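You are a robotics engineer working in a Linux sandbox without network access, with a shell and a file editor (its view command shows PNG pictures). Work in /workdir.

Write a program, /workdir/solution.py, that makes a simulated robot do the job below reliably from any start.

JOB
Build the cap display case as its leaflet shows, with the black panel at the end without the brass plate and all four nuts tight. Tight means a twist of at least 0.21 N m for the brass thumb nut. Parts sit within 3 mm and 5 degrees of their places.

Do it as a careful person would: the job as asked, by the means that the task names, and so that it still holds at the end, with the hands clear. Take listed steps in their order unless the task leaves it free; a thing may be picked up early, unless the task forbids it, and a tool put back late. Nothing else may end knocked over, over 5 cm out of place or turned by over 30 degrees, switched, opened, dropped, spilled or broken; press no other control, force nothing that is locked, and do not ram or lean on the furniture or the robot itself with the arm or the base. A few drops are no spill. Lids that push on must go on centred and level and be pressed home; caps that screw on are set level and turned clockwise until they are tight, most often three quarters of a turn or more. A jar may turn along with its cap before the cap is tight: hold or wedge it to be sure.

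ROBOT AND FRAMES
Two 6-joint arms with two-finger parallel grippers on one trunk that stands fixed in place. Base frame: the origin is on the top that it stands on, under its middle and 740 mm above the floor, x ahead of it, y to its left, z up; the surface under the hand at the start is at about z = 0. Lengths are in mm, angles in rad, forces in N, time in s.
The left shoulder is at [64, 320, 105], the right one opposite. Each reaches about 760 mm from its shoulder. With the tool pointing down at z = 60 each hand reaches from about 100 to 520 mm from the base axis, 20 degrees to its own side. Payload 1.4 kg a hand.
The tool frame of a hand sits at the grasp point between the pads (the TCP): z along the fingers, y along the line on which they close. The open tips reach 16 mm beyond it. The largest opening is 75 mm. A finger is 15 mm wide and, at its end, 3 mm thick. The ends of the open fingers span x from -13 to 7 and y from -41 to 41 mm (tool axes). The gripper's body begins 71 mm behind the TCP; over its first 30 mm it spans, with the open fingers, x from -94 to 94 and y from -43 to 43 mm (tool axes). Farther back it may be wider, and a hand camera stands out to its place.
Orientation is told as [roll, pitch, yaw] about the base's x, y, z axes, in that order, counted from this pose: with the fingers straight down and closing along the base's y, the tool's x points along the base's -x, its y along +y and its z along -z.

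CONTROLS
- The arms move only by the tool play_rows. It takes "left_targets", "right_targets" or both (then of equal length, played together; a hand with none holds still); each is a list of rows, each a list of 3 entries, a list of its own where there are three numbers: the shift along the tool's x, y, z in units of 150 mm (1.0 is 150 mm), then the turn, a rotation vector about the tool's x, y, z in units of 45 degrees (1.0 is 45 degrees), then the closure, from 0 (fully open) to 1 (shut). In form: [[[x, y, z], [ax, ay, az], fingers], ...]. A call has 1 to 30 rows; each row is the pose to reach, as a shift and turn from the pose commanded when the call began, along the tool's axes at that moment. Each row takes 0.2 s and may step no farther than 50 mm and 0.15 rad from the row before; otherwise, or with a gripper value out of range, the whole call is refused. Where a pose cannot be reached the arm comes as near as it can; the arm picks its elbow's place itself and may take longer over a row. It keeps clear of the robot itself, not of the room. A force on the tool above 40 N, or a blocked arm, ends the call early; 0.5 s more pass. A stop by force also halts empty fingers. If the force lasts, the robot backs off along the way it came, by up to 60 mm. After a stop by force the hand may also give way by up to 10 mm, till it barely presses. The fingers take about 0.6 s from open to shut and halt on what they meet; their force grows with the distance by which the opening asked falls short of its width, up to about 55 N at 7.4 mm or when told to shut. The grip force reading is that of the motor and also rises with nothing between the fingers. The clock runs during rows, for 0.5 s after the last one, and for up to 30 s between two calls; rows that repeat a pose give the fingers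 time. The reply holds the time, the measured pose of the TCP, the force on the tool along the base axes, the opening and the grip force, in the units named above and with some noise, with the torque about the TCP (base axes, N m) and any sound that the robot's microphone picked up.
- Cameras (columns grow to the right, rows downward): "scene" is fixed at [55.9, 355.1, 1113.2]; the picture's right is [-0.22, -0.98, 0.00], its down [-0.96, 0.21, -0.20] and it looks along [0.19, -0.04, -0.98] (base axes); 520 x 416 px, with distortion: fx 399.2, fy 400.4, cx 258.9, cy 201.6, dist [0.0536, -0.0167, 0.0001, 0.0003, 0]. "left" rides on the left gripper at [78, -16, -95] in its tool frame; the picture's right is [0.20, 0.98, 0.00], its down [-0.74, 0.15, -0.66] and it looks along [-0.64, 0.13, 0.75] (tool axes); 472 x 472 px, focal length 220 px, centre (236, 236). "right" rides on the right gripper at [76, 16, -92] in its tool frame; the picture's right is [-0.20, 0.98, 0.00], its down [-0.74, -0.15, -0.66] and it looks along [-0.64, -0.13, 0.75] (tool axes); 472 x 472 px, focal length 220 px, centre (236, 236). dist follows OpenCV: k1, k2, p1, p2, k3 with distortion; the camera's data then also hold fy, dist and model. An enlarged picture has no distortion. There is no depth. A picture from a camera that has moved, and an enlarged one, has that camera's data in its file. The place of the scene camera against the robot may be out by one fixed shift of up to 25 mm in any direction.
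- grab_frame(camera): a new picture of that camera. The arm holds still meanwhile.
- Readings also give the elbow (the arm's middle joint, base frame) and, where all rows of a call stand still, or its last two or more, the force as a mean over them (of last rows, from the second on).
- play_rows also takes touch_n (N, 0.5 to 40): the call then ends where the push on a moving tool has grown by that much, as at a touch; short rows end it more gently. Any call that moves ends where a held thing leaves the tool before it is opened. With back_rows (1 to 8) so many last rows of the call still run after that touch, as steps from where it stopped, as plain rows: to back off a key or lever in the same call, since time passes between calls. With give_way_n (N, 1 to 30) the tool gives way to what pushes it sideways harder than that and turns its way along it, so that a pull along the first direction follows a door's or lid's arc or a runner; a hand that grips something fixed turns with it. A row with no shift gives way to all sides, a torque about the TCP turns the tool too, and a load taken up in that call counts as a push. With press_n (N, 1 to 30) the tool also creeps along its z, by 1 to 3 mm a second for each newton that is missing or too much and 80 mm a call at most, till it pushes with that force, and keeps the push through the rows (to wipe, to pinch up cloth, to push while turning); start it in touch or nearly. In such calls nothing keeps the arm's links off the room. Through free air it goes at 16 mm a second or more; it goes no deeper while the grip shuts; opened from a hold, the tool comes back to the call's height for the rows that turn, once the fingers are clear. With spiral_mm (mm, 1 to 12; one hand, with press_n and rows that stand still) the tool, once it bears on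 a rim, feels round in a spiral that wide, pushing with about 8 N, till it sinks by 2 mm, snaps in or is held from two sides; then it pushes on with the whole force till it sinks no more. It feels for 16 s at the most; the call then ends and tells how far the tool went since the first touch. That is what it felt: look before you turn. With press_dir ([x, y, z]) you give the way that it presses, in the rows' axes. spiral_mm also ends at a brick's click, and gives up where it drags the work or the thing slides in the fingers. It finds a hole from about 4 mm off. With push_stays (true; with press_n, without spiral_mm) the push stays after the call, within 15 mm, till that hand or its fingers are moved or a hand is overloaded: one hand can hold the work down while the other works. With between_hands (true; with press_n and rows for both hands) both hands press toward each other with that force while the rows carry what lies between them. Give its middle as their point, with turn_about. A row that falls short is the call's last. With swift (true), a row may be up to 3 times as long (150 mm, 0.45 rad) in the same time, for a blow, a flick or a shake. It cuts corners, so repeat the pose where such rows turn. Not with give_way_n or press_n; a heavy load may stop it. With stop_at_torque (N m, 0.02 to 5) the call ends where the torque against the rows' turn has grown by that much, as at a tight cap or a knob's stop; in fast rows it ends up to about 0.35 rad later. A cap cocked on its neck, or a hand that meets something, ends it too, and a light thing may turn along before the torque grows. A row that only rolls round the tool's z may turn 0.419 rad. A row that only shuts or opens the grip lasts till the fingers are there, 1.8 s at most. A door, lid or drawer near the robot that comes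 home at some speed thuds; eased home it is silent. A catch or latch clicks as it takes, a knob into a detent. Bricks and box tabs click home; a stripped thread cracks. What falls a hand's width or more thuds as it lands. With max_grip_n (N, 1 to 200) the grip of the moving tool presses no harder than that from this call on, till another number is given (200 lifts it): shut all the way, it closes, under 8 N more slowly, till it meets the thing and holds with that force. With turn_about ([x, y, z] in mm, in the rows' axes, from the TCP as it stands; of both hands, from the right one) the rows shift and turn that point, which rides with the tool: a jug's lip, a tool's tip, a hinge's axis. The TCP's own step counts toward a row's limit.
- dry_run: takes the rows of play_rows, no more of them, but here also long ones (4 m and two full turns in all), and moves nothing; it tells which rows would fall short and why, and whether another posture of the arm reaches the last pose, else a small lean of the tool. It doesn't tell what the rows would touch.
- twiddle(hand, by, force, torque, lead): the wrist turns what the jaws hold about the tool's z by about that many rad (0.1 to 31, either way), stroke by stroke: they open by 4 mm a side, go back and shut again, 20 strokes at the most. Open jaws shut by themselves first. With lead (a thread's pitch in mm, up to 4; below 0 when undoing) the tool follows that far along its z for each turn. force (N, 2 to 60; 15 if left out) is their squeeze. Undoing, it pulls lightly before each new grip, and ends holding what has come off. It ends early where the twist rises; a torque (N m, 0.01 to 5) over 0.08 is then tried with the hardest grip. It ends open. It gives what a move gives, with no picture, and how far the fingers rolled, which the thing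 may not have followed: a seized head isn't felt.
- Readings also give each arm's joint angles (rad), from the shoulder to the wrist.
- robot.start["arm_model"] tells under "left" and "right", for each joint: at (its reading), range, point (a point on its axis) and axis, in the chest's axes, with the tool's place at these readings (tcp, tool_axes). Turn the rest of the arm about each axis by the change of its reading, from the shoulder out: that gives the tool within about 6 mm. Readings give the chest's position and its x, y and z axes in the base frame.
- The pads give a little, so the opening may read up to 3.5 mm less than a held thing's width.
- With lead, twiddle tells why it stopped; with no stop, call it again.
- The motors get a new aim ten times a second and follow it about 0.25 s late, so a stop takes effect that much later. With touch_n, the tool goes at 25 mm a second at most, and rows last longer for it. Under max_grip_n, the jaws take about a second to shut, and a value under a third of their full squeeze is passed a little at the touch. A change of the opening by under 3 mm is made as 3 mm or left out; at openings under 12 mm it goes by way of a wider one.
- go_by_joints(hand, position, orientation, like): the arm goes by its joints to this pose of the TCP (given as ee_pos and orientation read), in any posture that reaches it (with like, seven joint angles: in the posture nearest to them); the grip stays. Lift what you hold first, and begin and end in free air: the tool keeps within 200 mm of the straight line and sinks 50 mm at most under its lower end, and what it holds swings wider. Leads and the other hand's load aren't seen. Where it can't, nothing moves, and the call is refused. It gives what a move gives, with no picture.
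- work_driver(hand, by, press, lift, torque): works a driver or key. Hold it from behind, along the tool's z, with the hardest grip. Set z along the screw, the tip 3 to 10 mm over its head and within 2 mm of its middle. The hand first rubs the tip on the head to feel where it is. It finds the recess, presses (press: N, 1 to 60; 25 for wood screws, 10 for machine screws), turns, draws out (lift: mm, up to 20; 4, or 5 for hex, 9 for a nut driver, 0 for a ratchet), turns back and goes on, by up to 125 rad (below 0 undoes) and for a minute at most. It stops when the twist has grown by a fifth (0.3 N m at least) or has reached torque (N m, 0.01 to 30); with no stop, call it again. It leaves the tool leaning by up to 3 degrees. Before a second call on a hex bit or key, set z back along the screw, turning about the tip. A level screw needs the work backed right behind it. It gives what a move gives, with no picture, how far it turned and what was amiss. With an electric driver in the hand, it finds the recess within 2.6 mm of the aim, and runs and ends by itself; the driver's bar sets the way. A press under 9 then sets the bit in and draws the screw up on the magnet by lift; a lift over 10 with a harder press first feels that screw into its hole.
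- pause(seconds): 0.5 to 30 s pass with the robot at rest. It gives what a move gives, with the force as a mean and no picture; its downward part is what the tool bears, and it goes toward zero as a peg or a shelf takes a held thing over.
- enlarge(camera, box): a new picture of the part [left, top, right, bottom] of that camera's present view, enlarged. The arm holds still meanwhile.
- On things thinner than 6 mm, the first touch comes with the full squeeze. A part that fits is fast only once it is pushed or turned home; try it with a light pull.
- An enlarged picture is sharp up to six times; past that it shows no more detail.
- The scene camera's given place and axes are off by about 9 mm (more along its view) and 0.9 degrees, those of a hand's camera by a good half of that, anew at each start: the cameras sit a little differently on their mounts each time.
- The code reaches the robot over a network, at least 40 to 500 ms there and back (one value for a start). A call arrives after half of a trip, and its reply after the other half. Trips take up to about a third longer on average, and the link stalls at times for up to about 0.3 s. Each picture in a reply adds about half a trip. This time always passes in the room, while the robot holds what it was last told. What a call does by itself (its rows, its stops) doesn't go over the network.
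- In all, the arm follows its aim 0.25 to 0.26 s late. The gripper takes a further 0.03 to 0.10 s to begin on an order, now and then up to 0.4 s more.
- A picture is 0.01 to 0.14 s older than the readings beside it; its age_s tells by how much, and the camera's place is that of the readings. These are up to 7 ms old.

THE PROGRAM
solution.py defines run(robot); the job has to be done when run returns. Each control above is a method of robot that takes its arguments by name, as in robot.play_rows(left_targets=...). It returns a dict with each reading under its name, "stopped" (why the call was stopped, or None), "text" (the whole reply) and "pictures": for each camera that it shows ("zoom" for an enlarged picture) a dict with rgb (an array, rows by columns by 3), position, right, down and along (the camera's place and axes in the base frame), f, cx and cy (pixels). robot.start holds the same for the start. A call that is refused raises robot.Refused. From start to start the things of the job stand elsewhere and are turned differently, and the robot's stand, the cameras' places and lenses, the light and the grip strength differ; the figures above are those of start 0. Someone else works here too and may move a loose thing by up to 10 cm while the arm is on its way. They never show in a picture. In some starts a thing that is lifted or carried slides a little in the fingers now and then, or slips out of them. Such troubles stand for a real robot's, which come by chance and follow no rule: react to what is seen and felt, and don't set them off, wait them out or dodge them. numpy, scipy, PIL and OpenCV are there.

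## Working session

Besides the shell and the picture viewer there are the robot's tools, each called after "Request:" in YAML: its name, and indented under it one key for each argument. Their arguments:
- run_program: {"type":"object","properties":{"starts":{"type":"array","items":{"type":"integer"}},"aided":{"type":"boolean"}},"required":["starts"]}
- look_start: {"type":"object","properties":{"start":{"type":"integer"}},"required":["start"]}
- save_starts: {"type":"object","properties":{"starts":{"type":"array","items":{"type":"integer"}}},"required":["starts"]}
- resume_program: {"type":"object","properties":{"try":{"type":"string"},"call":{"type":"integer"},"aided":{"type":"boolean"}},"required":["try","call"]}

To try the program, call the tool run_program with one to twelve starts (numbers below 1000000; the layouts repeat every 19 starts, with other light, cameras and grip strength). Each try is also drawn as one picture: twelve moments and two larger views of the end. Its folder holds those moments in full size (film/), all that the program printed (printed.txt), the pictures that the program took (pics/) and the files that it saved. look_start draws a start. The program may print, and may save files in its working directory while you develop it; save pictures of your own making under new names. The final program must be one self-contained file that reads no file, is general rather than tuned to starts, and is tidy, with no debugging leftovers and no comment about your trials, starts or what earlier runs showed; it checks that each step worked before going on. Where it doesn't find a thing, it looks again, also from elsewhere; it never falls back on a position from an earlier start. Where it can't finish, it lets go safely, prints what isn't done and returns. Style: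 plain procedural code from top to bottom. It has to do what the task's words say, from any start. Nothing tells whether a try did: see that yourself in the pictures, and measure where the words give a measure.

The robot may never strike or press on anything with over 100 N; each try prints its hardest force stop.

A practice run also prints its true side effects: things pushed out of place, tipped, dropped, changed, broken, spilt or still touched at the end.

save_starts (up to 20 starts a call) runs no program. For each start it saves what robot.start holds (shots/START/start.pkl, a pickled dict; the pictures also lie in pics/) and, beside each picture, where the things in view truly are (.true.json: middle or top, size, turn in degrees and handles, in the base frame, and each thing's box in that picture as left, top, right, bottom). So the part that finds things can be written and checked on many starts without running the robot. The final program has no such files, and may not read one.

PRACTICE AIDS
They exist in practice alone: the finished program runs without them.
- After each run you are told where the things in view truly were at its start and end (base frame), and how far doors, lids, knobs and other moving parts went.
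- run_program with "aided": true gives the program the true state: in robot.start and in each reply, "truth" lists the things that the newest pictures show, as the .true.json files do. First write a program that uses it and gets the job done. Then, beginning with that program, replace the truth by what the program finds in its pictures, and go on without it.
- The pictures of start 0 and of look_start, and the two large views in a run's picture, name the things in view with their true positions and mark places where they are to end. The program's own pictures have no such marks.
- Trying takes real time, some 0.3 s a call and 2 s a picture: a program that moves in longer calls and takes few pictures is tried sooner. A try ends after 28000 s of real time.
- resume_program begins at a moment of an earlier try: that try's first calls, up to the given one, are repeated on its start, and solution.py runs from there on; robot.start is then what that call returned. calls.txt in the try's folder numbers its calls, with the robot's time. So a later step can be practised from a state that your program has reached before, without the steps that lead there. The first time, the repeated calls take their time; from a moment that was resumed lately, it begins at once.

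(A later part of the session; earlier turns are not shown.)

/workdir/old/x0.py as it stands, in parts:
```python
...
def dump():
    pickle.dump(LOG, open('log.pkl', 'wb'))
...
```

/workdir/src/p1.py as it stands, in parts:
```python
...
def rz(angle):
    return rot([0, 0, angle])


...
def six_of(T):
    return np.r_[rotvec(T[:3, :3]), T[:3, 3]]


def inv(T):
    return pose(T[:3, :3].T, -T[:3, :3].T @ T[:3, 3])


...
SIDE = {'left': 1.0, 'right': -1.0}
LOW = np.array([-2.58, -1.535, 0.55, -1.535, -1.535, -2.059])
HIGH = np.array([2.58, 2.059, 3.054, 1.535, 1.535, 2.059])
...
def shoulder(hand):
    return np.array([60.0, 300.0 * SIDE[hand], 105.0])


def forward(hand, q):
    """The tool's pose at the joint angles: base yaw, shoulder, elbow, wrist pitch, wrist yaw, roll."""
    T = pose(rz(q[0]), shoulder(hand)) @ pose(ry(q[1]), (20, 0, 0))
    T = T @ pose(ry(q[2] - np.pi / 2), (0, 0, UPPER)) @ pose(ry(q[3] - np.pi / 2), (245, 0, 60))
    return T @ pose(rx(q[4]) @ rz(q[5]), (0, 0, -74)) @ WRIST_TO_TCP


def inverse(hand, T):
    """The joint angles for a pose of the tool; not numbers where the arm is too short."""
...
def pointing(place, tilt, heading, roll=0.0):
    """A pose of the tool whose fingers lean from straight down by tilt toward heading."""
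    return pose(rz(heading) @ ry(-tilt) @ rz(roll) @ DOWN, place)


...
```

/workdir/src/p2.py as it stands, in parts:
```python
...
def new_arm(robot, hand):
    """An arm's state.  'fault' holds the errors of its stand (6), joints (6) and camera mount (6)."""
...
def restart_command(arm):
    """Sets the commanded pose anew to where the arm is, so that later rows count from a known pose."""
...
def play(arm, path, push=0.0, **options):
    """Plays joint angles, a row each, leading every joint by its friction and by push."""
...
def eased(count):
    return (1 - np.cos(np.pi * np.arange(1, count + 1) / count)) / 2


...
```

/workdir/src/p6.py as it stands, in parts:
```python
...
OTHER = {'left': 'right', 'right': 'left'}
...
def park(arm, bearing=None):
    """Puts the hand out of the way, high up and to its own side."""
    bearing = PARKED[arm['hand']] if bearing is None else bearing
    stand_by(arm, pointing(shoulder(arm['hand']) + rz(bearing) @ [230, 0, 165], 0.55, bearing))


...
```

```bash
cd /workdir; cat src/p9.py
```

```text
# ---------------------------------------------------------------- finding the parts

PLINTH_AREA, LID_AREA = (220, 430, 60, 400, 0, 0), (200, 460, -260, 160, 0, 0)
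POST_AREA, BLOCK_AREA = (20, 450, 400, 780, 0, 0), (280, 680, 420, 800, 0, 0)
PANEL_AREA, NUT_AREA = (180, 500, 300, 680, 0, 0), (60, 660, -440, 140, 0, 0)


def parts(job, kind, built=False):
    return [thing for thing in job['things'] if thing['kind'] is kind and thing['built'] == built]


def learn_errors(job, hand):
    """Finds the plinth and learns an arm's errors from pictures of it."""
    for guess in candidates(job, PLINTH, [PLINTH_AREA], 1):
        arm, points = alone(job, hand), apply(guess, corners((-150, 0, 150), (-100, 0, 100), (PLINTH_TOP,)))
        shots = look_round(arm, points, 20, portions(PLINTH, guess))
        case = calibrate(arm, shots, guess)
        log('cal', hand, np.array(DEV['cal']), guess[:2, 3], yaw_of(guess) / DEG, None if case is None else np.r_[case[:2, 3], yaw_of(case) / DEG], arm['fault'][:6])
        if case is None: keep('cal_' + hand, shots)  # dev
        if case is not None:
            arm['lookouts'] = lookouts(arm)
            return case
    raise Trouble('the plinth is not to be seen clearly')


def plate_end(arm, case):
    """Tells at which end of the plinth the brass plate is: -1 for the near one, 1 for the far one."""
    spots = apply(case, corners((-164.5,), np.linspace(-60, 60, 25), (11, 15, 19)))
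    sights = np.array([inv(eye @ case)[:3, 3] for eye in arm['lookouts'][1]]) - [-164.5, 0, 15]
    facing, shots = np.maximum(-sights[:, 0], 0) / norm(sights), []
    for _ in range(3):
        shots += look_round(arm, spots, 3, favour=facing ** 3)
        yellow, known = top_view(shots, NUT['tint'], spots.reshape(25, 3, 3))
        contrast = yellow[7:18].mean() - (yellow[:4].mean() + yellow[21:].mean()) / 2
        log('plate', contrast, known.mean())
        keep('plate', shots)
        if known.all() and contrast > 0.1:
            return -1
    if not known.all():
        raise Trouble("the plinth's end is not to be seen")
    return 1


def get_ready(job):
    """Learns the errors of both arms and of the scene camera, and where the plinth is."""
    left, right = job['left'], job['right']
    for arm in left, right:
        if 'lookouts' not in arm:
            play(arm, [arm['q'] - [0, 0.5 * part, 0, 0, 0, 0] for part in eased(8)])
            restart_command(arm)
            arm['lookouts'] = lookouts(arm)
    case = job['case']['pose'] = learn_errors(job, 'left')
    DEV['frame'] = case.copy()
    job['plate'] = plate_end(left, case)
    shots = overview(job, PLINTH, near(case, 40))
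    for guess in likely_places(shots, PLINTH, near(case, 70), 1):
        seen, agree, _ = fit(shots, PLINTH['shape'], guess, [0.015, 0.015, 0.05, 10, 10, 25], (14, 10, 7, 5, 3, 2))
        check('scene', PLINTH, seen, agree, shots, case)
        if agree > 0.3:
            job['scene camera'] = case @ inv(seen) @ job['scene camera']
    right['fault'][:6] = six_of(case @ inv(learn_errors(job, 'right')) @ nudge(right['fault'][:6]))
    right['lookouts'] = lookouts(right)


def find_case(job):
    """Looks where the plinth is now, and takes all that is on it to have moved along."""
    before = job['case']['pose']
    T = search(job, job['case']['kind'], 1, [PLINTH_AREA], [before])[0]
    for thing in job['things']:
        if thing['built'] or (abs((inv(before) @ thing['pose'])[:2, 3]) < (164, 116)).all():
            thing['pose'] = flat(*T[:2, 3], yaw_of(T)) @ inv(before) @ thing['pose']


def find(job, kind, count, home, allowed=lambda T: True):
    """Finds those of so many parts that are not built in yet."""
    last, built = ([thing['pose'] for thing in parts(job, kind, state)] for state in (False, True))
    found = search(job, kind, count - len(built), [home], last, built, allowed)
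    job['things'] = [thing for thing in job['things'] if thing['kind'] is not kind or thing['built']]
    job['things'] += [dict(kind=kind, pose=T, built=False) for T in found]


def find_posts(job):
    find(job, POST, 4, POST_AREA)


def find_block(job):
    find(job, BLOCK, 1, BLOCK_AREA)


def find_panels(job):
    """Finds the long panels first, and then the small ones in the other slots of the same rack."""
    find(job, LONG, 2, PANEL_AREA)
    longs = [panel['pose'] for panel in parts(job, LONG)]

    def fits(T):
        (x, _), gap = (inv(longs[0]) @ T)[:2, 3], min(abs((inv(long) @ T)[1, 3]) for long in longs)
        in_rack = gap > 20 and abs(x) < 20 and abs(wrap(yaw_of(T) - yaw_of(longs[0]), np.pi)) < 0.07
        return in_rack or T[2, 3] > PLINTH_TOP + PANEL_HEIGHT - 5
    for kind in SHORT, BLACK:
        find(job, kind, 1, near(longs[0], 140), fits)


def find_lid(job):
    find(job, LID, 1, LID_AREA)
    lid_moved(job)


def the_lid(job):
    return next(thing for thing in job['things'] if thing['kind'] is LID)


def find_nuts(job):
    find(job, NUT, 4, NUT_AREA, lambda T: norm((T - the_lid(job)['pose'])[:2, 3]) > 25)


def find_parts(job):
    for finder in find_posts, find_block, find_panels, find_lid, find_nuts:
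        finder(job)


# ---------------------------------------------------------------- making room

WORK_PLACE, LID_PLACE = flat(301, 99, 13 * DEG), flat(352, -156, 8 * DEG)


def on_lid(lid_pose, nut):
    """Whether a nut lies on the lid, clear of its knob and its holes."""
    x, y, z = (inv(lid_pose) @ nut['pose'])[:3, 3]
    return abs(x) < 120 and abs(y) < 85 and z > -5 and np.hypot(x, y) > 55


def on_rod(job, nut, rod):
    x, y, z = (inv(job['case']['pose']) @ nut['pose'])[:3, 3]
    return np.hypot(x - rod[0], y - rod[1]) < 4.5 and z > POST_TOP - 5


def gather_nuts(job):
    """Lays the nuts on the lid, which will bring them within the left hand's reach."""
    lid, nuts = the_lid(job)['pose'], parts(job, NUT)
    places = [lid @ shift(*spot) for spot in corners((-60, 60), (-48, 48), (LID_THICK,))]
    for nut in nuts:
        if not on_lid(lid, nut) and not any(on_rod(job, nut, rod) for rod in RODS):
            place = max(places, key=lambda T: min(min(norm((T - other['pose'])[:2, 3]), 60) for other in nuts))
            worth = {hand: choose_grasp(job[hand], NUT, nut['pose'], place, tops_but(job, nut), 60, 8)[0] for hand in SIDE}
            carry(job, alone(job, max(worth, key=worth.get)), nut, place, 60, 0, np.zeros((1, 3)))


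def lid_moved(job):
    """Takes the nuts on the lid to have come along with it since this was last done."""
    now = the_lid(job)['pose']
    for nut in parts(job, NUT):
        if on_lid(job['lid pose'], nut):
            nut['pose'] = now @ inv(job['lid pose']) @ nut['pose']
    job['lid pose'] = now


def slide_lid(job):
    """Slides the lid, with the nuts on it, out of the plinth's way."""
    gather_nuts(job)
    arm, lid = alone(job, 'right'), the_lid(job)
    grasp = choose_grasp(arm, dict(LID, fold=1), lid['pose'], LID_PLACE, tops_but(job, lid), 40, 40)[1]
    grip_thing(arm, lid, grasp)
    haul(arm, pose(lid['pose'][:3, :3], LID_PLACE[:3, 3]) @ grasp)
    glide(arm, LID_PLACE @ grasp, 8, rest=1)
    let_go(arm, LID['opening'])
    T = locate(arm, LID, LID_PLACE)
    lid['pose'] = LID_PLACE if T is None else T
    lid_moved(job)
    if T is None:
        raise Trouble('the lid is not where it was slid to')


def drag_plinth(job, handle, thickness, move):
    """Drags the plinth by its peg or a rod; handle is the point of it for the pads."""
    arm, case = alone(job, 'left'), job['case']
    start, way, tops = apply(case['pose'], handle), np.arctan2(move[1], move[0]), tops_but(job, case)

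    def grip_with(tilt, side):
        return pointing(start, tilt * DEG, way + side * DEG) @ shift(*-PADS)

    def worth(choice):
        eases = [ease(arm, shift(*part * move, 0) @ grip_with(*choice), tops, 50) for part in (0, 0.5, 1.1)]
        return min(*eases, 0.15) - choice[0] / 1000 - abs(abs(choice[1]) - 90) / 1000
    grip = grip_with(*max(itertools.product((0, 10, 20, 30), (-120, -90, -60, 60, 90, 120)), key=worth))
    log('drag', handle, move, 'tilt', np.arccos(-grip[2, 2]) / DEG, ease(arm, grip, tops, 50), ease(arm, shift(*move, 0) @ grip, tops, 50))
    grasp = inv(case['pose']) @ grip
    hover(arm, case, grasp, 36)
    close_in(arm, case['pose'] @ grasp)
    set_grip(arm, 0)
    log('gripped', arm['width'])
    if not holds(arm, thickness):
        raise Trouble('the plinth is not in the fingers')
    haul(arm, shift(*move, 0) @ grip)
    lever = (start - case['pose'][:3, 3])[:2]
    turn = (lever[0] * move[1] - lever[1] * move[0]) / (135 ** 2 + lever @ lever)
    case['pose'] = flat(*apply(tool_now(arm), PADS)[:2], yaw_of(case['pose']) + turn) @ shift(-handle[0], -handle[1], 0)
    let_go(arm, 36)
    find_case(job)


def move_plinth(job):
    """Brings the plinth to where the left hand reaches all four rods from above."""
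    pivot = np.array([80.0, 54.0, 0.0])
    for _ in range(8):
        case = job['case']['pose']
        off, turn = (apply(WORK_PLACE, pivot) - apply(case, pivot))[:2], wrap(yaw_of(WORK_PLACE) - yaw_of(case))
        log('plinth', six_of(inv(WORK_PLACE) @ case) * [57, 57, 57, 1, 1, 1], off, turn / DEG)
        if norm(apply(case, PLINTH['tops'])[:, :2] - apply(WORK_PLACE, PLINTH['tops'])[:, :2]).max() < 9:
            return
        if norm(off) > 6 + 60 * abs(turn):
            drag_plinth(job, (-job['plate'] * PEG_OFFSET, 0, 35), 12.0, off)
        else:
            rod = (*RODS[2], 118)
            turned = case @ shift(*pivot) @ flat(0, 0, turn) @ shift(*-pivot)
            drag_plinth(job, rod, 5.5, (apply(turned, rod) - apply(case, rod))[:2] + off)
    raise Trouble('the plinth does not come to a place where the arm reaches all of it')


# ---------------------------------------------------------------- building

WATCHING = {'left': pointing((320, 340, 260), 55 * DEG, -40 * DEG, -30 * DEG),
            'right': pointing((240, -170, 310), 55 * DEG, 70 * DEG)}


def build_in(job, hand, kind, seat, lift, entry, tips):
    """Puts a part at its seat on the plinth while the other hand's camera watches.
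    One that is there already but not down is taken up again."""
    arm, seat, things = job[hand], job['case']['pose'] @ seat, parts(job, kind)
    stand_by(job[OTHER[hand]], WATCHING[OTHER[hand]])
    begun = [thing for thing in things if norm((thing['pose'] - seat)[:2, 3]) < 6]
    thing = max(begun or things,
                key=lambda thing: choose_grasp(arm, kind, thing['pose'], seat, tops_but(job, thing), lift, entry + 8)[0])
    if begun and -5 < thing['pose'][2, 3] - seat[2, 3] < entry - 50:
        set_again(job, arm, thing, seat, np.array(tips, float))
    else:
        carry(job, arm, thing, seat, lift, entry, np.array(tips, float))
    confirm(job, arm, thing)
    thing['built'] = True


def add_to_case(job, edges, place):
    """Makes a part's edges count as the case's from now on."""
    kind = job['case']['kind']
    job['case']['kind'] = dict(kind, shape=joined(kind['shape'], edges, place))


def put_block(job):
    build_in(job, 'left', BLOCK, flat(-job['plate'] * PEG_OFFSET, 0, 0, PLINTH_TOP), 40, 18, [(0, 0, 0)])


def put_post(job, rod):
    build_in(job, 'left', POST, flat(*rod, 0, POST_TOP), 70, 142, [(0, 0, -POST_HEIGHT)])
    add_to_case(job, post_shape(2.0), (*rod, POST_TOP))


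def put_panel(job, kind, seat):
    ends = corners((kind['box'][:, 0].min(), kind['box'][:, 0].max()), (0,), (-PANEL_HEIGHT,))
    build_in(job, 'left', kind, up(PLINTH_TOP + PANEL_HEIGHT) @ seat, 130, 120, ends)


def put_end_panel(job, kind):
    end = job['plate'] * (-1 if kind is BLACK else 1)
    put_panel(job, kind, flat(146 * end, 0, np.pi / 2))


def put_lid(job):
    gather_nuts(job)
    lift = max(170 - the_lid(job)['pose'][2, 3], 30)
    build_in(job, 'right', LID, up(POST_TOP), lift, ROD_TOP - POST_TOP, [(*rod, 0) for rod in RODS])
    lid_moved(job)
    add_to_case(job, frame_shape(), (0, 0, POST_TOP))


def put_nut(job, rod):
    """Takes a nut from the lid, sets it on the rod and turns it tight.  One that is on the rod is turned on."""
    gather_nuts(job)
    arm, seat = alone(job, 'left'), flat(*apply(job['case']['pose'], (*rod, 0))[:2], 0, NUT_SEAT)
    nut = min(parts(job, NUT), key=lambda nut: norm((nut['pose'] - seat)[:3, 3]))
    tops = tops_but(job, nut)
    tilt, first, last = best_stroke(arm, seat, tops)
    heading = (2 * first + last) / 3
    grasp = nut_grasp(tilt, heading)
    log('stroke', np.array([tilt, heading, first, last]) / DEG)
    if on_rod(job, nut, rod):
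        turns = 0.8
        set_grip(arm, NUT['opening'])
        go_to(arm, up(30) @ seat @ grasp)
        close_in(arm, up(turns) @ seat @ grasp)
    else:
        turns, places = THREAD_TURNS, [flat(*nut['pose'][:2, 3], turn, NUT_SEAT) for turn in np.linspace(-1.5, 1.5, 21)]
        nut['pose'] = max(places, key=lambda T: ease_of_taking(arm, NUT, T @ grasp, tops, 40) - abs(yaw_of(T)) / 50)
        take(arm, nut, grasp)
        keep_trying(arm, lambda: set_nut(job, arm, seat))
    nut['pose'], arm['thing'] = seat, None
    screw_down(arm, seat, turns, tilt, heading, first, last)
    let_go(arm, NUT['opening'])
    confirm(job, arm, nut)
    nut['built'] = True


# ---------------------------------------------------------------- the job

def plan():
    """The steps in their order: what each does, its function and arguments, and how its parts are found again."""
    steps = [('finding the plinth', get_ready, (), ()), ('finding the parts', find_parts, (), ()),
             ('gathering the nuts', gather_nuts, (), (find_lid, find_nuts)),
             ('sliding the lid aside', slide_lid, (), (find_lid, find_nuts)),
             ('setting the plinth ready', move_plinth, (), (find_case,)),
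             ('the cap block', put_block, (), (find_case, move_plinth, find_block))]
    steps += [(f'post {n}', put_post, (RODS[k],), (find_case, find_posts)) for n, k in enumerate((0, 3, 1, 2), 1)]
    steps += [(f"the {kind['name']}", put_end_panel, (kind,), (find_case, find_panels)) for kind in (SHORT, BLACK)]
    steps += [(f'long panel {n}', put_panel, (LONG, flat(0, y)), (find_case, find_panels)) for n, y in ((1, -98), (2, 98))]
    steps += [('the lid', put_lid, (), (find_case, find_lid, find_nuts)), ('finding the closed case', find_case, (), ())]
    return steps + [(f'nut {n}', put_nut, (rod,), (find_case, find_nuts)) for n, rod in enumerate(RODS, 1)]


def failures(robot):
    return Trouble, robot.Refused, np.linalg.LinAlgError


def clear_hands(job):
    """Puts down what the hands hold and takes them out of the way."""
    for arm in job['left'], job['right']:
        for tries in range(4):
            try:
                arm['thing'] = arm['thing'] if tries < 2 else None
                put_down(arm)
                park(arm)
                break
            except failures(arm['robot']) as trouble:
                log('CLEAR', trouble)
                continue


def attempt(job, step, arguments, finders):
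    """Does a step, looking anew after each failure.  Gives what went wrong in the end, or None."""
    problem = None
    for _ in range(5):
        try:
            for finder in finders if problem else ():
                finder(job)
            step(job, *arguments)
            return None
        except failures(job['left']['robot']) as trouble:
            log('TROUBLE', trouble)
            if DEV.get('halt') or problem == str(trouble) and 'not to be seen' in problem and 'fingers' not in problem: return str(trouble)  # dev
            problem = str(trouble)
            clear_hands(job)
    return problem


def run(robot):
    robot = Proxy(robot)  # dev
    case = dict(kind=PLINTH, pose=None, built=True)  # dev
    #final case, scene = dict(kind=PLINTH, pose=None, built=True), robot.start['pictures']['scene']
    job = {} if RESUME else {'scene picture': robot.start['pictures']['scene'], 'left': new_arm(robot, 'left'), 'right': new_arm(robot, 'right'), 'case': case, 'things': [case], 'scene camera': camera_pose(robot.start['pictures']['scene'])}  # dev
    #final job = {'left': new_arm(robot, 'left'), 'right': new_arm(robot, 'right'), 'case': case, 'things': [case],
    #final        'scene picture': scene, 'scene camera': camera_pose(scene)}
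    first = restore(job, robot)  # dev
    steps = plan()
    for k, (_, step, arguments, finders) in enumerate(steps):
        if k < first: continue  # dev
        log('STEP', k, steps[k][0])
        problem = attempt(job, step, arguments, finders)
        if problem:
            print(f"Not done: {', '.join(name for name, *_ in steps[k:])}; {problem}.")
            break
        checkpoint(job, k + 1)
    else:
        print('The case is built and its four nuts are tight.')
    clear_hands(job)
    finish()
```

```bash
cd /workdir; cat old/e5.py | tail -60; ls runs/007_start0; head -c 3000 runs/007_start0/printed.txt; cat tmp/t4.py; cat tmp/ed.py; cat tmp/ev.sh
```

```text
def run(robot):
    h = 'left'
    CMD[h] = read_pose(robot.start, h)
    T = CMD[h].copy(); T[2, 3] = 160
    move(robot, h, T)
    goj(robot, h, tool([150, 620, 260], 35, 60))
    sc = robot.start['pictures']['scene']
    def look(tag):
        r = robot.pause(seconds=.5)
        c = apply(inv(campose(sc)), apply(CMD[h], [0, 0, -100])); u, v = sc['f'] * c[:2] / c[2] + [sc['cx'], sc['cy']]
        LOG.append((tag, r, robot.enlarge(camera='scene', box=[int(u - 95), int(v - 76), int(u + 95), int(v + 76)])['pictures']['zoom'], robot.grab_frame(camera='left')['pictures']['left']))
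    goj(robot, h, tool([420, 300, 330], 85, 0))
    for roll in (0, 90):
        T = tool([420, 330, 330], 82, 0, roll); move(robot, h, T)
        for g in (0, .7, 1):
            GRIP[h] = g; move(robot, h, T, hold=5); look((roll, g))
    GRIP[h] = 0
    goj(robot, h, tool([174, 309, 270], 45, 0))
    out = open('out.txt', 'w')
    for x in (164, 180, 200):
      for t, az in ((45, 0), (30, 0), (15, 0), (0, 0), (15, 45), (0, 45), (0, -45)):
        P = [tool([x, 305, z], t, az) for z in range(280, 90, -10)]
        P = [p for p in P if margin(h, p) > .01]
        try:
            r = robot.dry_run(left_targets=[row(h, p) for p in P])
            print(x, t, az, P[0][2, 3], r['text'][:330].replace('\n', '|'), file=out)
        except Exception as e:
            print(x, t, az, e, file=out)
    out.close()
    dump()
calls.txt
film
film.png
log.pkl
out.txt
pics
printed.txt
solution.py
import sys; sys.path.insert(0,'/workdir')
from lab import *
G=load_src(*ALL); globals().update(G)
def state(f): return load_state('/workdir/runs/'+f)[0]
if __name__=='__main__':
  import os
  for st in (3,6,7,9,10,11,12):
    job=state(f'027_start{st}/state6.pkl'); arm=job['left']; t0=time.time()
    print(st,'watch leeway',[round(leeway(job[h],WATCHING[h]),2) for h in SIDE],end=' ')
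    out=[]
    for k in (0,3,1,2):
        seat=job['case']['pose']@flat(*RODS[k],0,POST_TOP)
        res=[(choose_grasp(arm,POST,t['pose'],seat,tops_but(job,t),70,150),t) for t in parts(job,POST)]
        (w,g,s),t=max(res,key=lambda r:r[0][0])
        e=ease_of_putting(arm,POST,s@g,tops_but(job,t),150)
        gaps=[gap for gap in range(14,33,2) if leeway(arm,up(142+gap+4)@s@g)>0.01]
        out.append('%.2f/t%.0f/z%.0f/p%.0f/g%s'%(w,np.arccos(-g[2,2])/DEG,apply(g,PADS)[2],e[1]/DEG,gaps[-1:]))
        t['pose']=s; t['built']=True
    for kind,seat in (SHORT,flat(-146,0,np.pi/2)),(BLACK,flat(146,0,np.pi/2)),(LONG,flat(0,-98)),(LONG,flat(0,98)):
        seat=job['case']['pose']@up(143)@seat
        res=[(choose_grasp(arm,kind,t['pose'],seat,tops_but(job,t),130,128),t) for t in parts(job,kind)]
        (w,g,s),t=max(res,key=lambda r:r[0][0])
        gaps=[gap for gap in range(14,33,2) if leeway(arm,up(120+gap+4)@s@g)>0.01]
        out.append('%.2f/t%.0f/x%.0f/z%.0f/g%s'%(w,np.arccos(-g[2,2])/DEG,*apply(g,PADS)[[0,2]],gaps[-1:]))
        t['pose']=s; t['built']=True
    print(*out,'%.0fs'%(time.time()-t0))
def sub(p,pairs):
    p='/workdir/src/'+p+'.py'; s=open(p).read()
    for a,b in pairs:
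        assert s.count(a)==1,(p,a,s.count(a))
        s=s.replace(a,b)
    open(p,'w').write(s)
def cut(p,a,b,new):
    p='/workdir/src/'+p+'.py'; s=open(p).read(); i=s.index(a); j=s.index(b,i) if b else len(s)
    open(p,'w').write(s[:i]+new+s[j:])
#!/bin/bash
# events per run
for d in "$@"; do echo "== $d"; awk '/STEP/{s=$3" "$4" "$5" "$6} /TROUBLE|AGAIN|STOPPED|NOTE|WIDTH|HAND SEARCH|NOT DOWN|PUT DOWN|CLEAR|PECK/{print s" | "$0}' $d/out.txt | sed 's/the commanded pose is now the measured one//' | cut -c1-170; done
```

```bash
cd /workdir; cat tmp/lb2.py; cat tmp/lb.py; tmp/ev.sh runs/029_start20 | tail -60
```

```text
from t4 import *
K=kinds()
D=pickle.load(open('ds.pkl','rb'))
def showing(shots,kind,T):
    step=kind['step']; half=int(kind['size']/step)
    u,v=np.mgrid[-half:half+1,-half:half+1]*step
    places=apply(T,np.dstack([u,v,0*u+kind['height']-kind['rests']]))
    view,known=top_view(shots,kind['tint'],places)
    if not known.any(): return 0,view
    view=np.clip(view-np.median(view[known]),*kind['span'])*known
    return min((k*view).sum() for k in kind['pattern'](u,v)),view
R=[]
for f,k,e,c in D:
    d=unpack(f); kind=K[k]
    ag=fit(d['shots'],kind['shape'],d['T'],[1e-5]*3+[1e-3]*3,(1.5,))[1]
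    each=[fit([s],kind['shape'],d['T'],[1e-5]*3+[1e-3]*3,(1.5,))[1] for s in d['shots']]
    sc=showing(d['shots'],kind,d['T'])[0]
    se=[showing([s],kind,d['T'])[0] for s in d['shots']]
    R.append((f,k,e,ag,each,sc,se))
pickle.dump(R,open('ds2.pkl','wb'))
from t4 import *
import json,re
K=kinds()
def layout(st):
    t={}
    for f in glob.glob(f'/workdir/shots/{st%19}/pics/*.true.json'):
        d=json.load(open(f)); d=d if isinstance(d,list) else d['things']
        for x in d:
            if all(np.hypot(*np.subtract(x['centre'],y['centre'])[:2])>3 for y in t.get(x['name'],[])): t.setdefault(x['name'],[]).append(x)
    return t
def dataset(pat='02[789]_*'):
    out=[]
    for d in sorted(glob.glob('/workdir/runs/'+pat)):
        if not glob.glob(d+'/state1.pkl'): continue
        st=int(d.split('start')[1]); t=layout(st); job,_,dev=load_state(d+'/state1.pkl')
        txt=open(d+'/out.txt').read(); m=re.search(r'\[(\d+)\] STEP 2 ',txt); end=int(m[1]) if m else 1e9
        p=t['case plinth'][0]; yaw=np.radians(p['yaw']+90); yaw=wrap(yaw,np.pi)
        M=job['case']['pose']@inv(flat(*p['centre'][:2],yaw))
        for f in sorted(glob.glob(d+'/k*_locate_*')):
            if int(f.split('/k')[1][:4])>end: continue
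            x=pickle.load(open(f,'rb')); kind=K[x['kind']]
            c=apply(x['T'],kind['box'].mean(0)); tr=[apply(M,y['centre']) for y in t.get(NAMES[x['kind']],[])]
            if not tr: continue
            e=min(tr,key=lambda y:norm((y-c)[:2]))
            out.append((f,x['kind'],(c-e),e))
    return out
if __name__=='__main__':
    D=dataset(); pickle.dump(D,open('/workdir/tmp/ds.pkl','wb'))
    import collections
    print(collections.Counter((k,norm(e[:2])<8) for f,k,e,_ in D))
== runs/029_start20
2 gathering the nuts | [375] NOTE right hand out of reach, approached as far as the arm can row 3 (row 3: the arm would meet the robot's body; short by 5.0 mm and 0.0 rad
2 gathering the nuts | [377] NOTE right hand out of reach, approached as far as the arm can row 3 (row 3: the arm would meet the robot's body; short by 6.0 mm and 0.017 r
2 gathering the nuts | [378] TROUBLE a pose is out of reach
2 gathering the nuts | [490] NOTE right hand out of reach, approached as far as the arm can row 3 (row 3: the arm would meet the robot's body; short by 6.0 mm and 0.0 rad
2 gathering the nuts | [492] NOTE right hand out of reach, approached as far as the arm can row 4 (row 4: the arm would meet the robot's body; short by 7.0 mm and 0.0 rad
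2 gathering the nuts | [493] TROUBLE a pose is out of reach
2 gathering the nuts | [553] NOTE right hand out of reach, approached as far as the arm can row 3 (row 3: the arm would meet the robot's body; short by 6.0 mm and 0.0 rad
2 gathering the nuts | [555] NOTE right hand out of reach, approached as far as the arm can row 3 (row 3: the arm would meet the robot's body; short by 6.0 mm and 0.017 r
2 gathering the nuts | [556] TROUBLE a pose is out of reach
2 gathering the nuts | [667] NOT DOWN
2 gathering the nuts | [701] NOTE left hand out of reach, approached as far as the arm can row 2 (row 2: the arm would meet the other arm; short by 8.0 mm and 0.017 rad)
2 gathering the nuts | [706] TROUBLE something is in the way
2 gathering the nuts | [769] NOTE left hand out of reach, approached as far as the arm can row 2 (row 2: the arm would meet the robot's body; short by 5.0 mm and 0.0 rad)
2 gathering the nuts | [774] TROUBLE something is in the way
```

```bash
cd /workdir; cat runs/007_start0/out.txt | cut -c1-420 | head -30; grep -h "out of reach" runs/02[789]_*/out.txt | cut -c1-260 | sed 's/^\[[0-9]*\] //' | sort | uniq -c | sort -rn | head -30
```

```text
164 45 0 280.0 left hand would fall short: row 13, 14, 15, 16, 17, 18, 19 (row 13: the arm would meet the robot's body; short by 5.0 mm and 0.0 rad; no clear posture reaches the last pose from here; it does with the tool turned by [0.262, 0.367, 0.262] rad about the base axes)
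164 30 0 220.0 left hand would fall short: row 9, 10, 11, 12, 13 (row 9: the arm would meet the robot's body; short by 6.0 mm and 0.0 rad; no clear posture reaches the last pose from here; it does with the tool turned by [0.314, 0.367, 0.192] rad about the base axes)
164 15 0 180.0 left hand would fall short: row 7, 8, 9 (row 7: the arm would meet the robot's body; short by 7.0 mm and 0.0 rad; no clear posture reaches the last pose from here; it does with the tool turned by [0.175, 0.192, 0.052] rad about the base axes)
164 0 0 140.0 left hand would fall short: row 5 (row 5: the arm would meet the robot's body; short by 6.0 mm and 0.0 rad; no clear posture reaches the last pose from here; it does with the tool turned by [-0.192, 0.192, 0.0] rad about the base axes)
164 15 45 160.0 every row is in reach
164 0 45 140.0 every row is in reach
164 0 -45 140.0 every row is in reach
180 45 0 280.0 left hand would fall short: row 13, 14, 15, 16, 17, 18, 19 (row 13: the arm would meet the robot's body; short by 5.0 mm and 0.0 rad; no clear posture reaches the last pose from here; it does with the tool turned by [0.262, 0.367, 0.262] rad about the base axes)
180 30 0 240.0 left hand would fall short: row 12, 13, 14, 15 (row 12: the arm would meet the robot's body; short by 10.0 mm and 0.0 rad; no clear posture reaches the last pose from here; it does with the tool turned by [-0.314, 0.367, -0.192] rad about the base axes)
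180 15 0 190.0 left hand would fall short: row 9, 10 (row 9: the arm would meet the robot's body; short by 5.0 mm and 0.0 rad; no clear posture reaches the last pose from here; it does with the tool turned by [-0.175, 0.192, -0.052] rad about the base axes)
180 0 0 150.0 every row is in reach
180 15 45 170.0 every row is in reach
180 0 45 150.0 every row is in reach
180 0 -45 150.0 every row is in reach
200 45 0 280.0 left hand would fall short: row 13, 14, 15, 16, 17, 18, 19 (row 13: the arm would meet the robot's body; short by 5.0 mm and 0.0 rad; no clear posture reaches the last pose from here; it does with the tool turned by [0.262, 0.367, 0.262] rad about the base axes)
200 30 0 250.0 left hand would fall short: row 13, 14, 15, 16 (row 13: the arm would meet the robot's body; short by 4.0 mm and 0.0 rad; no clear posture reaches the last pose from here; it does with the tool turned by [-0.314, 0.367, -0.192] rad about the base axes)
200 15 0 200.0 left hand would fall short: row 11 (row 11: the arm would meet the robot's body; short by 4.0 mm and 0.0 rad; no clear posture reaches the last pose from here; it does with the tool turned by [-0.175, 0.192, -0.052] rad about the base axes)
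200 0 0 160.0 every row is in reach
200 15 45 180.0 every row is in reach
200 0 45 160.0 every row is in reach
200 0 -45 150.0 every row is in reach
      3 TROUBLE a pose is out of reach
      2 NOTE right hand out of reach, approached as far as the arm can row 3 (row 3: the arm would meet the robot's body; short by 6.0 mm and 0.017 rad)
      2 NOTE right hand out of reach, approached as far as the arm can row 3 (row 3: the arm would meet the robot's body; short by 6.0 mm and 0.0 rad)
      2 CLEAR a pose is out of reach
      1 NOTE right hand out of reach, approached as far as the arm can row 6 (row 6: the arm would meet the robot's body; short by 4.0 mm and 0.0 rad)
      1 NOTE right hand out of reach, approached as far as the arm can row 5 (row 5: joint 4 at its end (1 is at the shoulder); short by 6.0 mm and 0.0 rad)
      1 NOTE right hand out of reach, approached as far as the arm can row 5 (row 5: joint 4 at its end (1 is at the shoulder); short by 4.0 mm and 0.0 rad)
      1 NOTE right hand out of reach, approached as far as the arm can row 4 (row 4: the arm would meet the robot's body; short by 7.0 mm and 0.0 rad)
      1 NOTE right hand out of reach, approached as far as the arm can row 4 (row 4: the arm would meet the robot's body; short by 4.0 mm and 0.0 rad)
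      1 NOTE right hand out of reach, approached as far as the arm can row 4 (row 4: joint 4 at its end (1 is at the shoulder); short by 12.0 mm and 0.017 rad)
      1 NOTE right hand out of reach, approached as far as the arm can row 30 (row 30: joint 2, 4 at its end (1 is at the shoulder); short by 8.0 mm and 0.017 rad)
      1 NOTE right hand out of reach, approached as far as the arm can row 3 (row 3: the arm would meet the robot's body; short by 5.0 mm and 0.0 rad)
      1 NOTE right hand out of reach, approached as far as the arm can row 3 (row 3: the arm would meet the robot's body; short by 4.0 mm and 0.0 rad)
      1 NOTE right hand out of reach, approached as far as the arm can row 3 (row 3: joint 4, 6 at its end (1 is at the shoulder); short by 6.0 mm and 0.105 rad)
      1 NOTE right hand out of reach, approached as far as the arm can row 3 (row 3: joint 4, 6 at its end (1 is at the shoulder); short by 4.0 mm and 0.07 rad)
      1 NOTE right hand out of reach, approached as far as the arm can row 3 (row 3: joint 4 at its end (1 is at the shoulder); short by 7.0 mm and 0.105 rad)
      1 NOTE right hand out of reach, approached as far as the arm can row 3 (row 3: joint 4 at its end (1 is at the shoulder); short by 6.0 mm and 0.087 rad)
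      1 NOTE right hand out of reach, approached as far as the arm can row 3 (row 3: joint 4 at its end (1 is at the shoulder); short by 6.0 mm and 0.0 rad)
      1 NOTE right hand out of reach, approached as far as the arm can row 3 (row 3: joint 4 at its end (1 is at the shoulder); short by 4.0 mm and 0.052 rad)
      1 NOTE right hand out of reach, approached as far as the arm can row 3 (row 3: joint 4 at its end (1 is at the shoulder); short by 3.0 mm and 0.07 rad)
      1 NOTE right hand out of reach, approached as far as the arm can row 3 (row 3: joint 4 at its end (1 is at the shoulder); short by 3.0 mm and 0.035 rad)
      1 NOTE right hand out of reach, approached as far as the arm can row 2 (row 2: joint 4 at its end (1 is at the shoulder); short by 7.0 mm and 0.0 rad)
      1 NOTE right hand out of reach, approached as far as the arm can row 2 (row 2: joint 4 at its end (1 is at the shoulder); short by 6.0 mm and 0.0 rad)
      1 NOTE right hand out of reach, approached as far as the arm can row 19 (row 19: joint 2, 4 at its end (1 is at the shoulder); short by 4.0 mm and 0.052 rad)
      1 NOTE right hand out of reach, approached as far as the arm can row 19 (row 19: joint 2, 4 at its end (1 is at the shoulder); short by 3.0 mm and 0.035 rad)
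      1 NOTE right hand out of reach, approached as far as the arm can row 19 (row 19: joint 2 at its end (1 is at the shoulder); short by 6.0 mm and 0.087 rad)
      1 NOTE right hand out of reach, approached as far as the arm can row 17 (row 17: joint 2, 4 at its end (1 is at the shoulder); short by 5.0 mm and 0.035 rad)
      1 NOTE right hand out of reach, approached as far as the arm can row 17 (row 17: joint 2, 4 at its end (1 is at the shoulder); short by 3.0 mm and 0.052 rad)
      1 NOTE right hand out of reach, approached as far as the arm can row 16 (row 16: joint 2, 4, 6 at its end (1 is at the shoulder); short by 4.0 mm and 0.035 rad)
      1 NOTE right hand out of reach, approached as far as the arm can row 16 (row 16: joint 2, 4 at its end (1 is at the shoulder); short by 5.0 mm and 0.0 rad)
```

```bash
cd /workdir; cat > src/e4.py <<'EOF'
def run(robot):
    job = {h: new_arm(robot, h) for h in SIDE}
    for arm in job.values():
        play(arm, [arm['q'] - [0, 0.5 * part, 0, 0, 0, 0] for part in eased(8)])
        restart_command(arm)
    for arm in job.values():
        park(arm)
    rng = np.random.default_rng(0); out = []
    def ok(hand, T):
        q = inverse(hand, T)
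        return not np.isnan(q[0]) and min((q - LOW).min(), (HIGH - q).min()) > 0.03
    for hand, target, n in (('right', 'own', 260), ('left', 'own', 160), ('left', 'other', 160), ('left', 'mast', 60), ('right', 'mast', 100)):
        arm = job[hand]; done = 0
        while done < n:
            centre = {'own': shoulder(hand), 'other': shoulder(OTHER[hand]), 'mast': np.zeros(3)}[target] * [1, 1, 0]
            bearing = {'own': SIDE[hand] * rng.uniform(-1.5, 1.3), 'other': rng.uniform(0, 1.5), 'mast': rng.uniform(-1.2, 1.2)}[target]
            z = rng.uniform(5, 40) if rng.random() < (0.5 if target == 'own' else 0.8) else rng.uniform(40, 260)
            far = 230 if target != 'other' else 260
            mid = centre + rz(bearing) @ [130, 0, z]
            b = np.arctan2(*(mid - shoulder(hand))[1::-1])
            tilt, heading, roll = rng.uniform(0, 1.0), b + rng.uniform(-1.5, 1.5), rng.uniform(-0.3, 0.3) * (rng.random() < 0.3)
            P = [pointing(centre + rz(bearing) @ [far - 8 * k, 0, z], tilt, heading, roll) for k in range(23)]
            good = [ok(hand, T) for T in P]
            m = good.index(False) if False in good else len(good)
            if m < 8: continue
            P = P[:m]
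            q0, q1 = arm['aim'], inverse(hand, P[0])
            path = [forward(hand, q0 + (q1 - q0) * np.r_[min(1.6 * k / 7, 1), [k / 7] * 5]) for k in range(1, 7)] + P
            steps = [six_of(inv(arm['sent']) @ T) for T in path]
            rows = [[(s[3:] / 150).tolist(), (s[:3] / (np.pi / 4)).tolist(), 0.0] for s in steps]
            try:
                text = robot.dry_run(**{hand + '_targets': rows})['text']
            except Exception as e:
                text = 'ERR ' + str(e)
            out.append((hand, target, path, text)); done += 1
    pickle.dump((out, {h: job[h]['q'] for h in SIDE}), open('dry.pkl', 'wb'))
EOF
{ cat src/p1.py; echo "RESUME=None"; cat src/dev.py src/p2.py src/p3.py src/p4.py src/p5.py src/p6.py src/e4.py; } > solution.py; python3 -c "import solution"
```

```text
(no output)
```

Request:
run_program:
  starts: [1]

```text
start 1: the program ran to its end; ended at 237 s after 746 calls; force stops 0; side effects: none; picture: runs/031_start1/film.png
truly, at the start (base frame, mm): case plinth middle [328.0, 215.0, 79.0], turned -89.0 degrees; slotted post middle [221.0, 636.0, 76.0], turned -111.0 degrees; slotted post middle [281.0, 613.0, 76.0], turned -111.0 degrees; slotted post middle [198.0, 576.0, 76.0], turned -111.0 degrees; slotted post middle [258.0, 553.0, 76.0], turned -111.0 degrees; short panel middle [339.0, 369.0, 68.0], turned -5.0 degrees; back panel middle [341.0, 406.0, 68.0], turned -5.0 degrees; long panel middle [344.0, 444.0, 68.0], turned -5.0 degrees; long panel middle [348.0, 481.0, 67.0], turned -5.0 degrees; cap block middle [436.0, 589.0, 41.0], turned -87.0 degrees; case lid middle [340.0, -69.0, 14.0], turned -87.0 degrees; brass thumb nut middle [125.0, -197.0, 7.0], turned -10.0 degrees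; brass thumb nut middle [178.0, -245.0, 7.0], turned 161.0 degrees; brass thumb nut middle [446.0, -306.0, 7.0], turned 87.0 degrees; brass thumb nut middle [497.0, -305.0, 7.0], turned 12.0 degrees; button tin middle [388.0, -425.0, 13.0], turned -90.0 degrees
truly, at the end (base frame, mm): case plinth middle [328.0, 215.0, 79.0], turned -89.0 degrees; slotted post middle [221.0, 636.0, 76.0], turned -111.0 degrees; slotted post middle [281.0, 613.0, 76.0], turned -111.0 degrees; slotted post middle [198.0, 576.0, 76.0], turned -111.0 degrees; slotted post middle [258.0, 553.0, 76.0], turned -111.0 degrees; short panel middle [339.0, 369.0, 68.0], turned -5.0 degrees; back panel middle [341.0, 406.0, 68.0], turned -5.0 degrees; long panel middle [344.0, 444.0, 68.0], turned -5.0 degrees; long panel middle [348.0, 481.0, 67.0], turned -5.0 degrees; cap block middle [436.0, 589.0, 41.0], turned -87.0 degrees; case lid middle [340.0, -69.0, 14.0], turned -87.0 degrees; brass thumb nut middle [125.0, -197.0, 7.0], turned -10.0 degrees; brass thumb nut middle [178.0, -245.0, 7.0], turned 161.0 degrees; brass thumb nut middle [446.0, -306.0, 7.0], turned 87.0 degrees; brass thumb nut middle [497.0, -305.0, 7.0], turned 12.0 degrees; thimble middle [235.0, -425.0, 11.0], turned -90.0 degrees
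```

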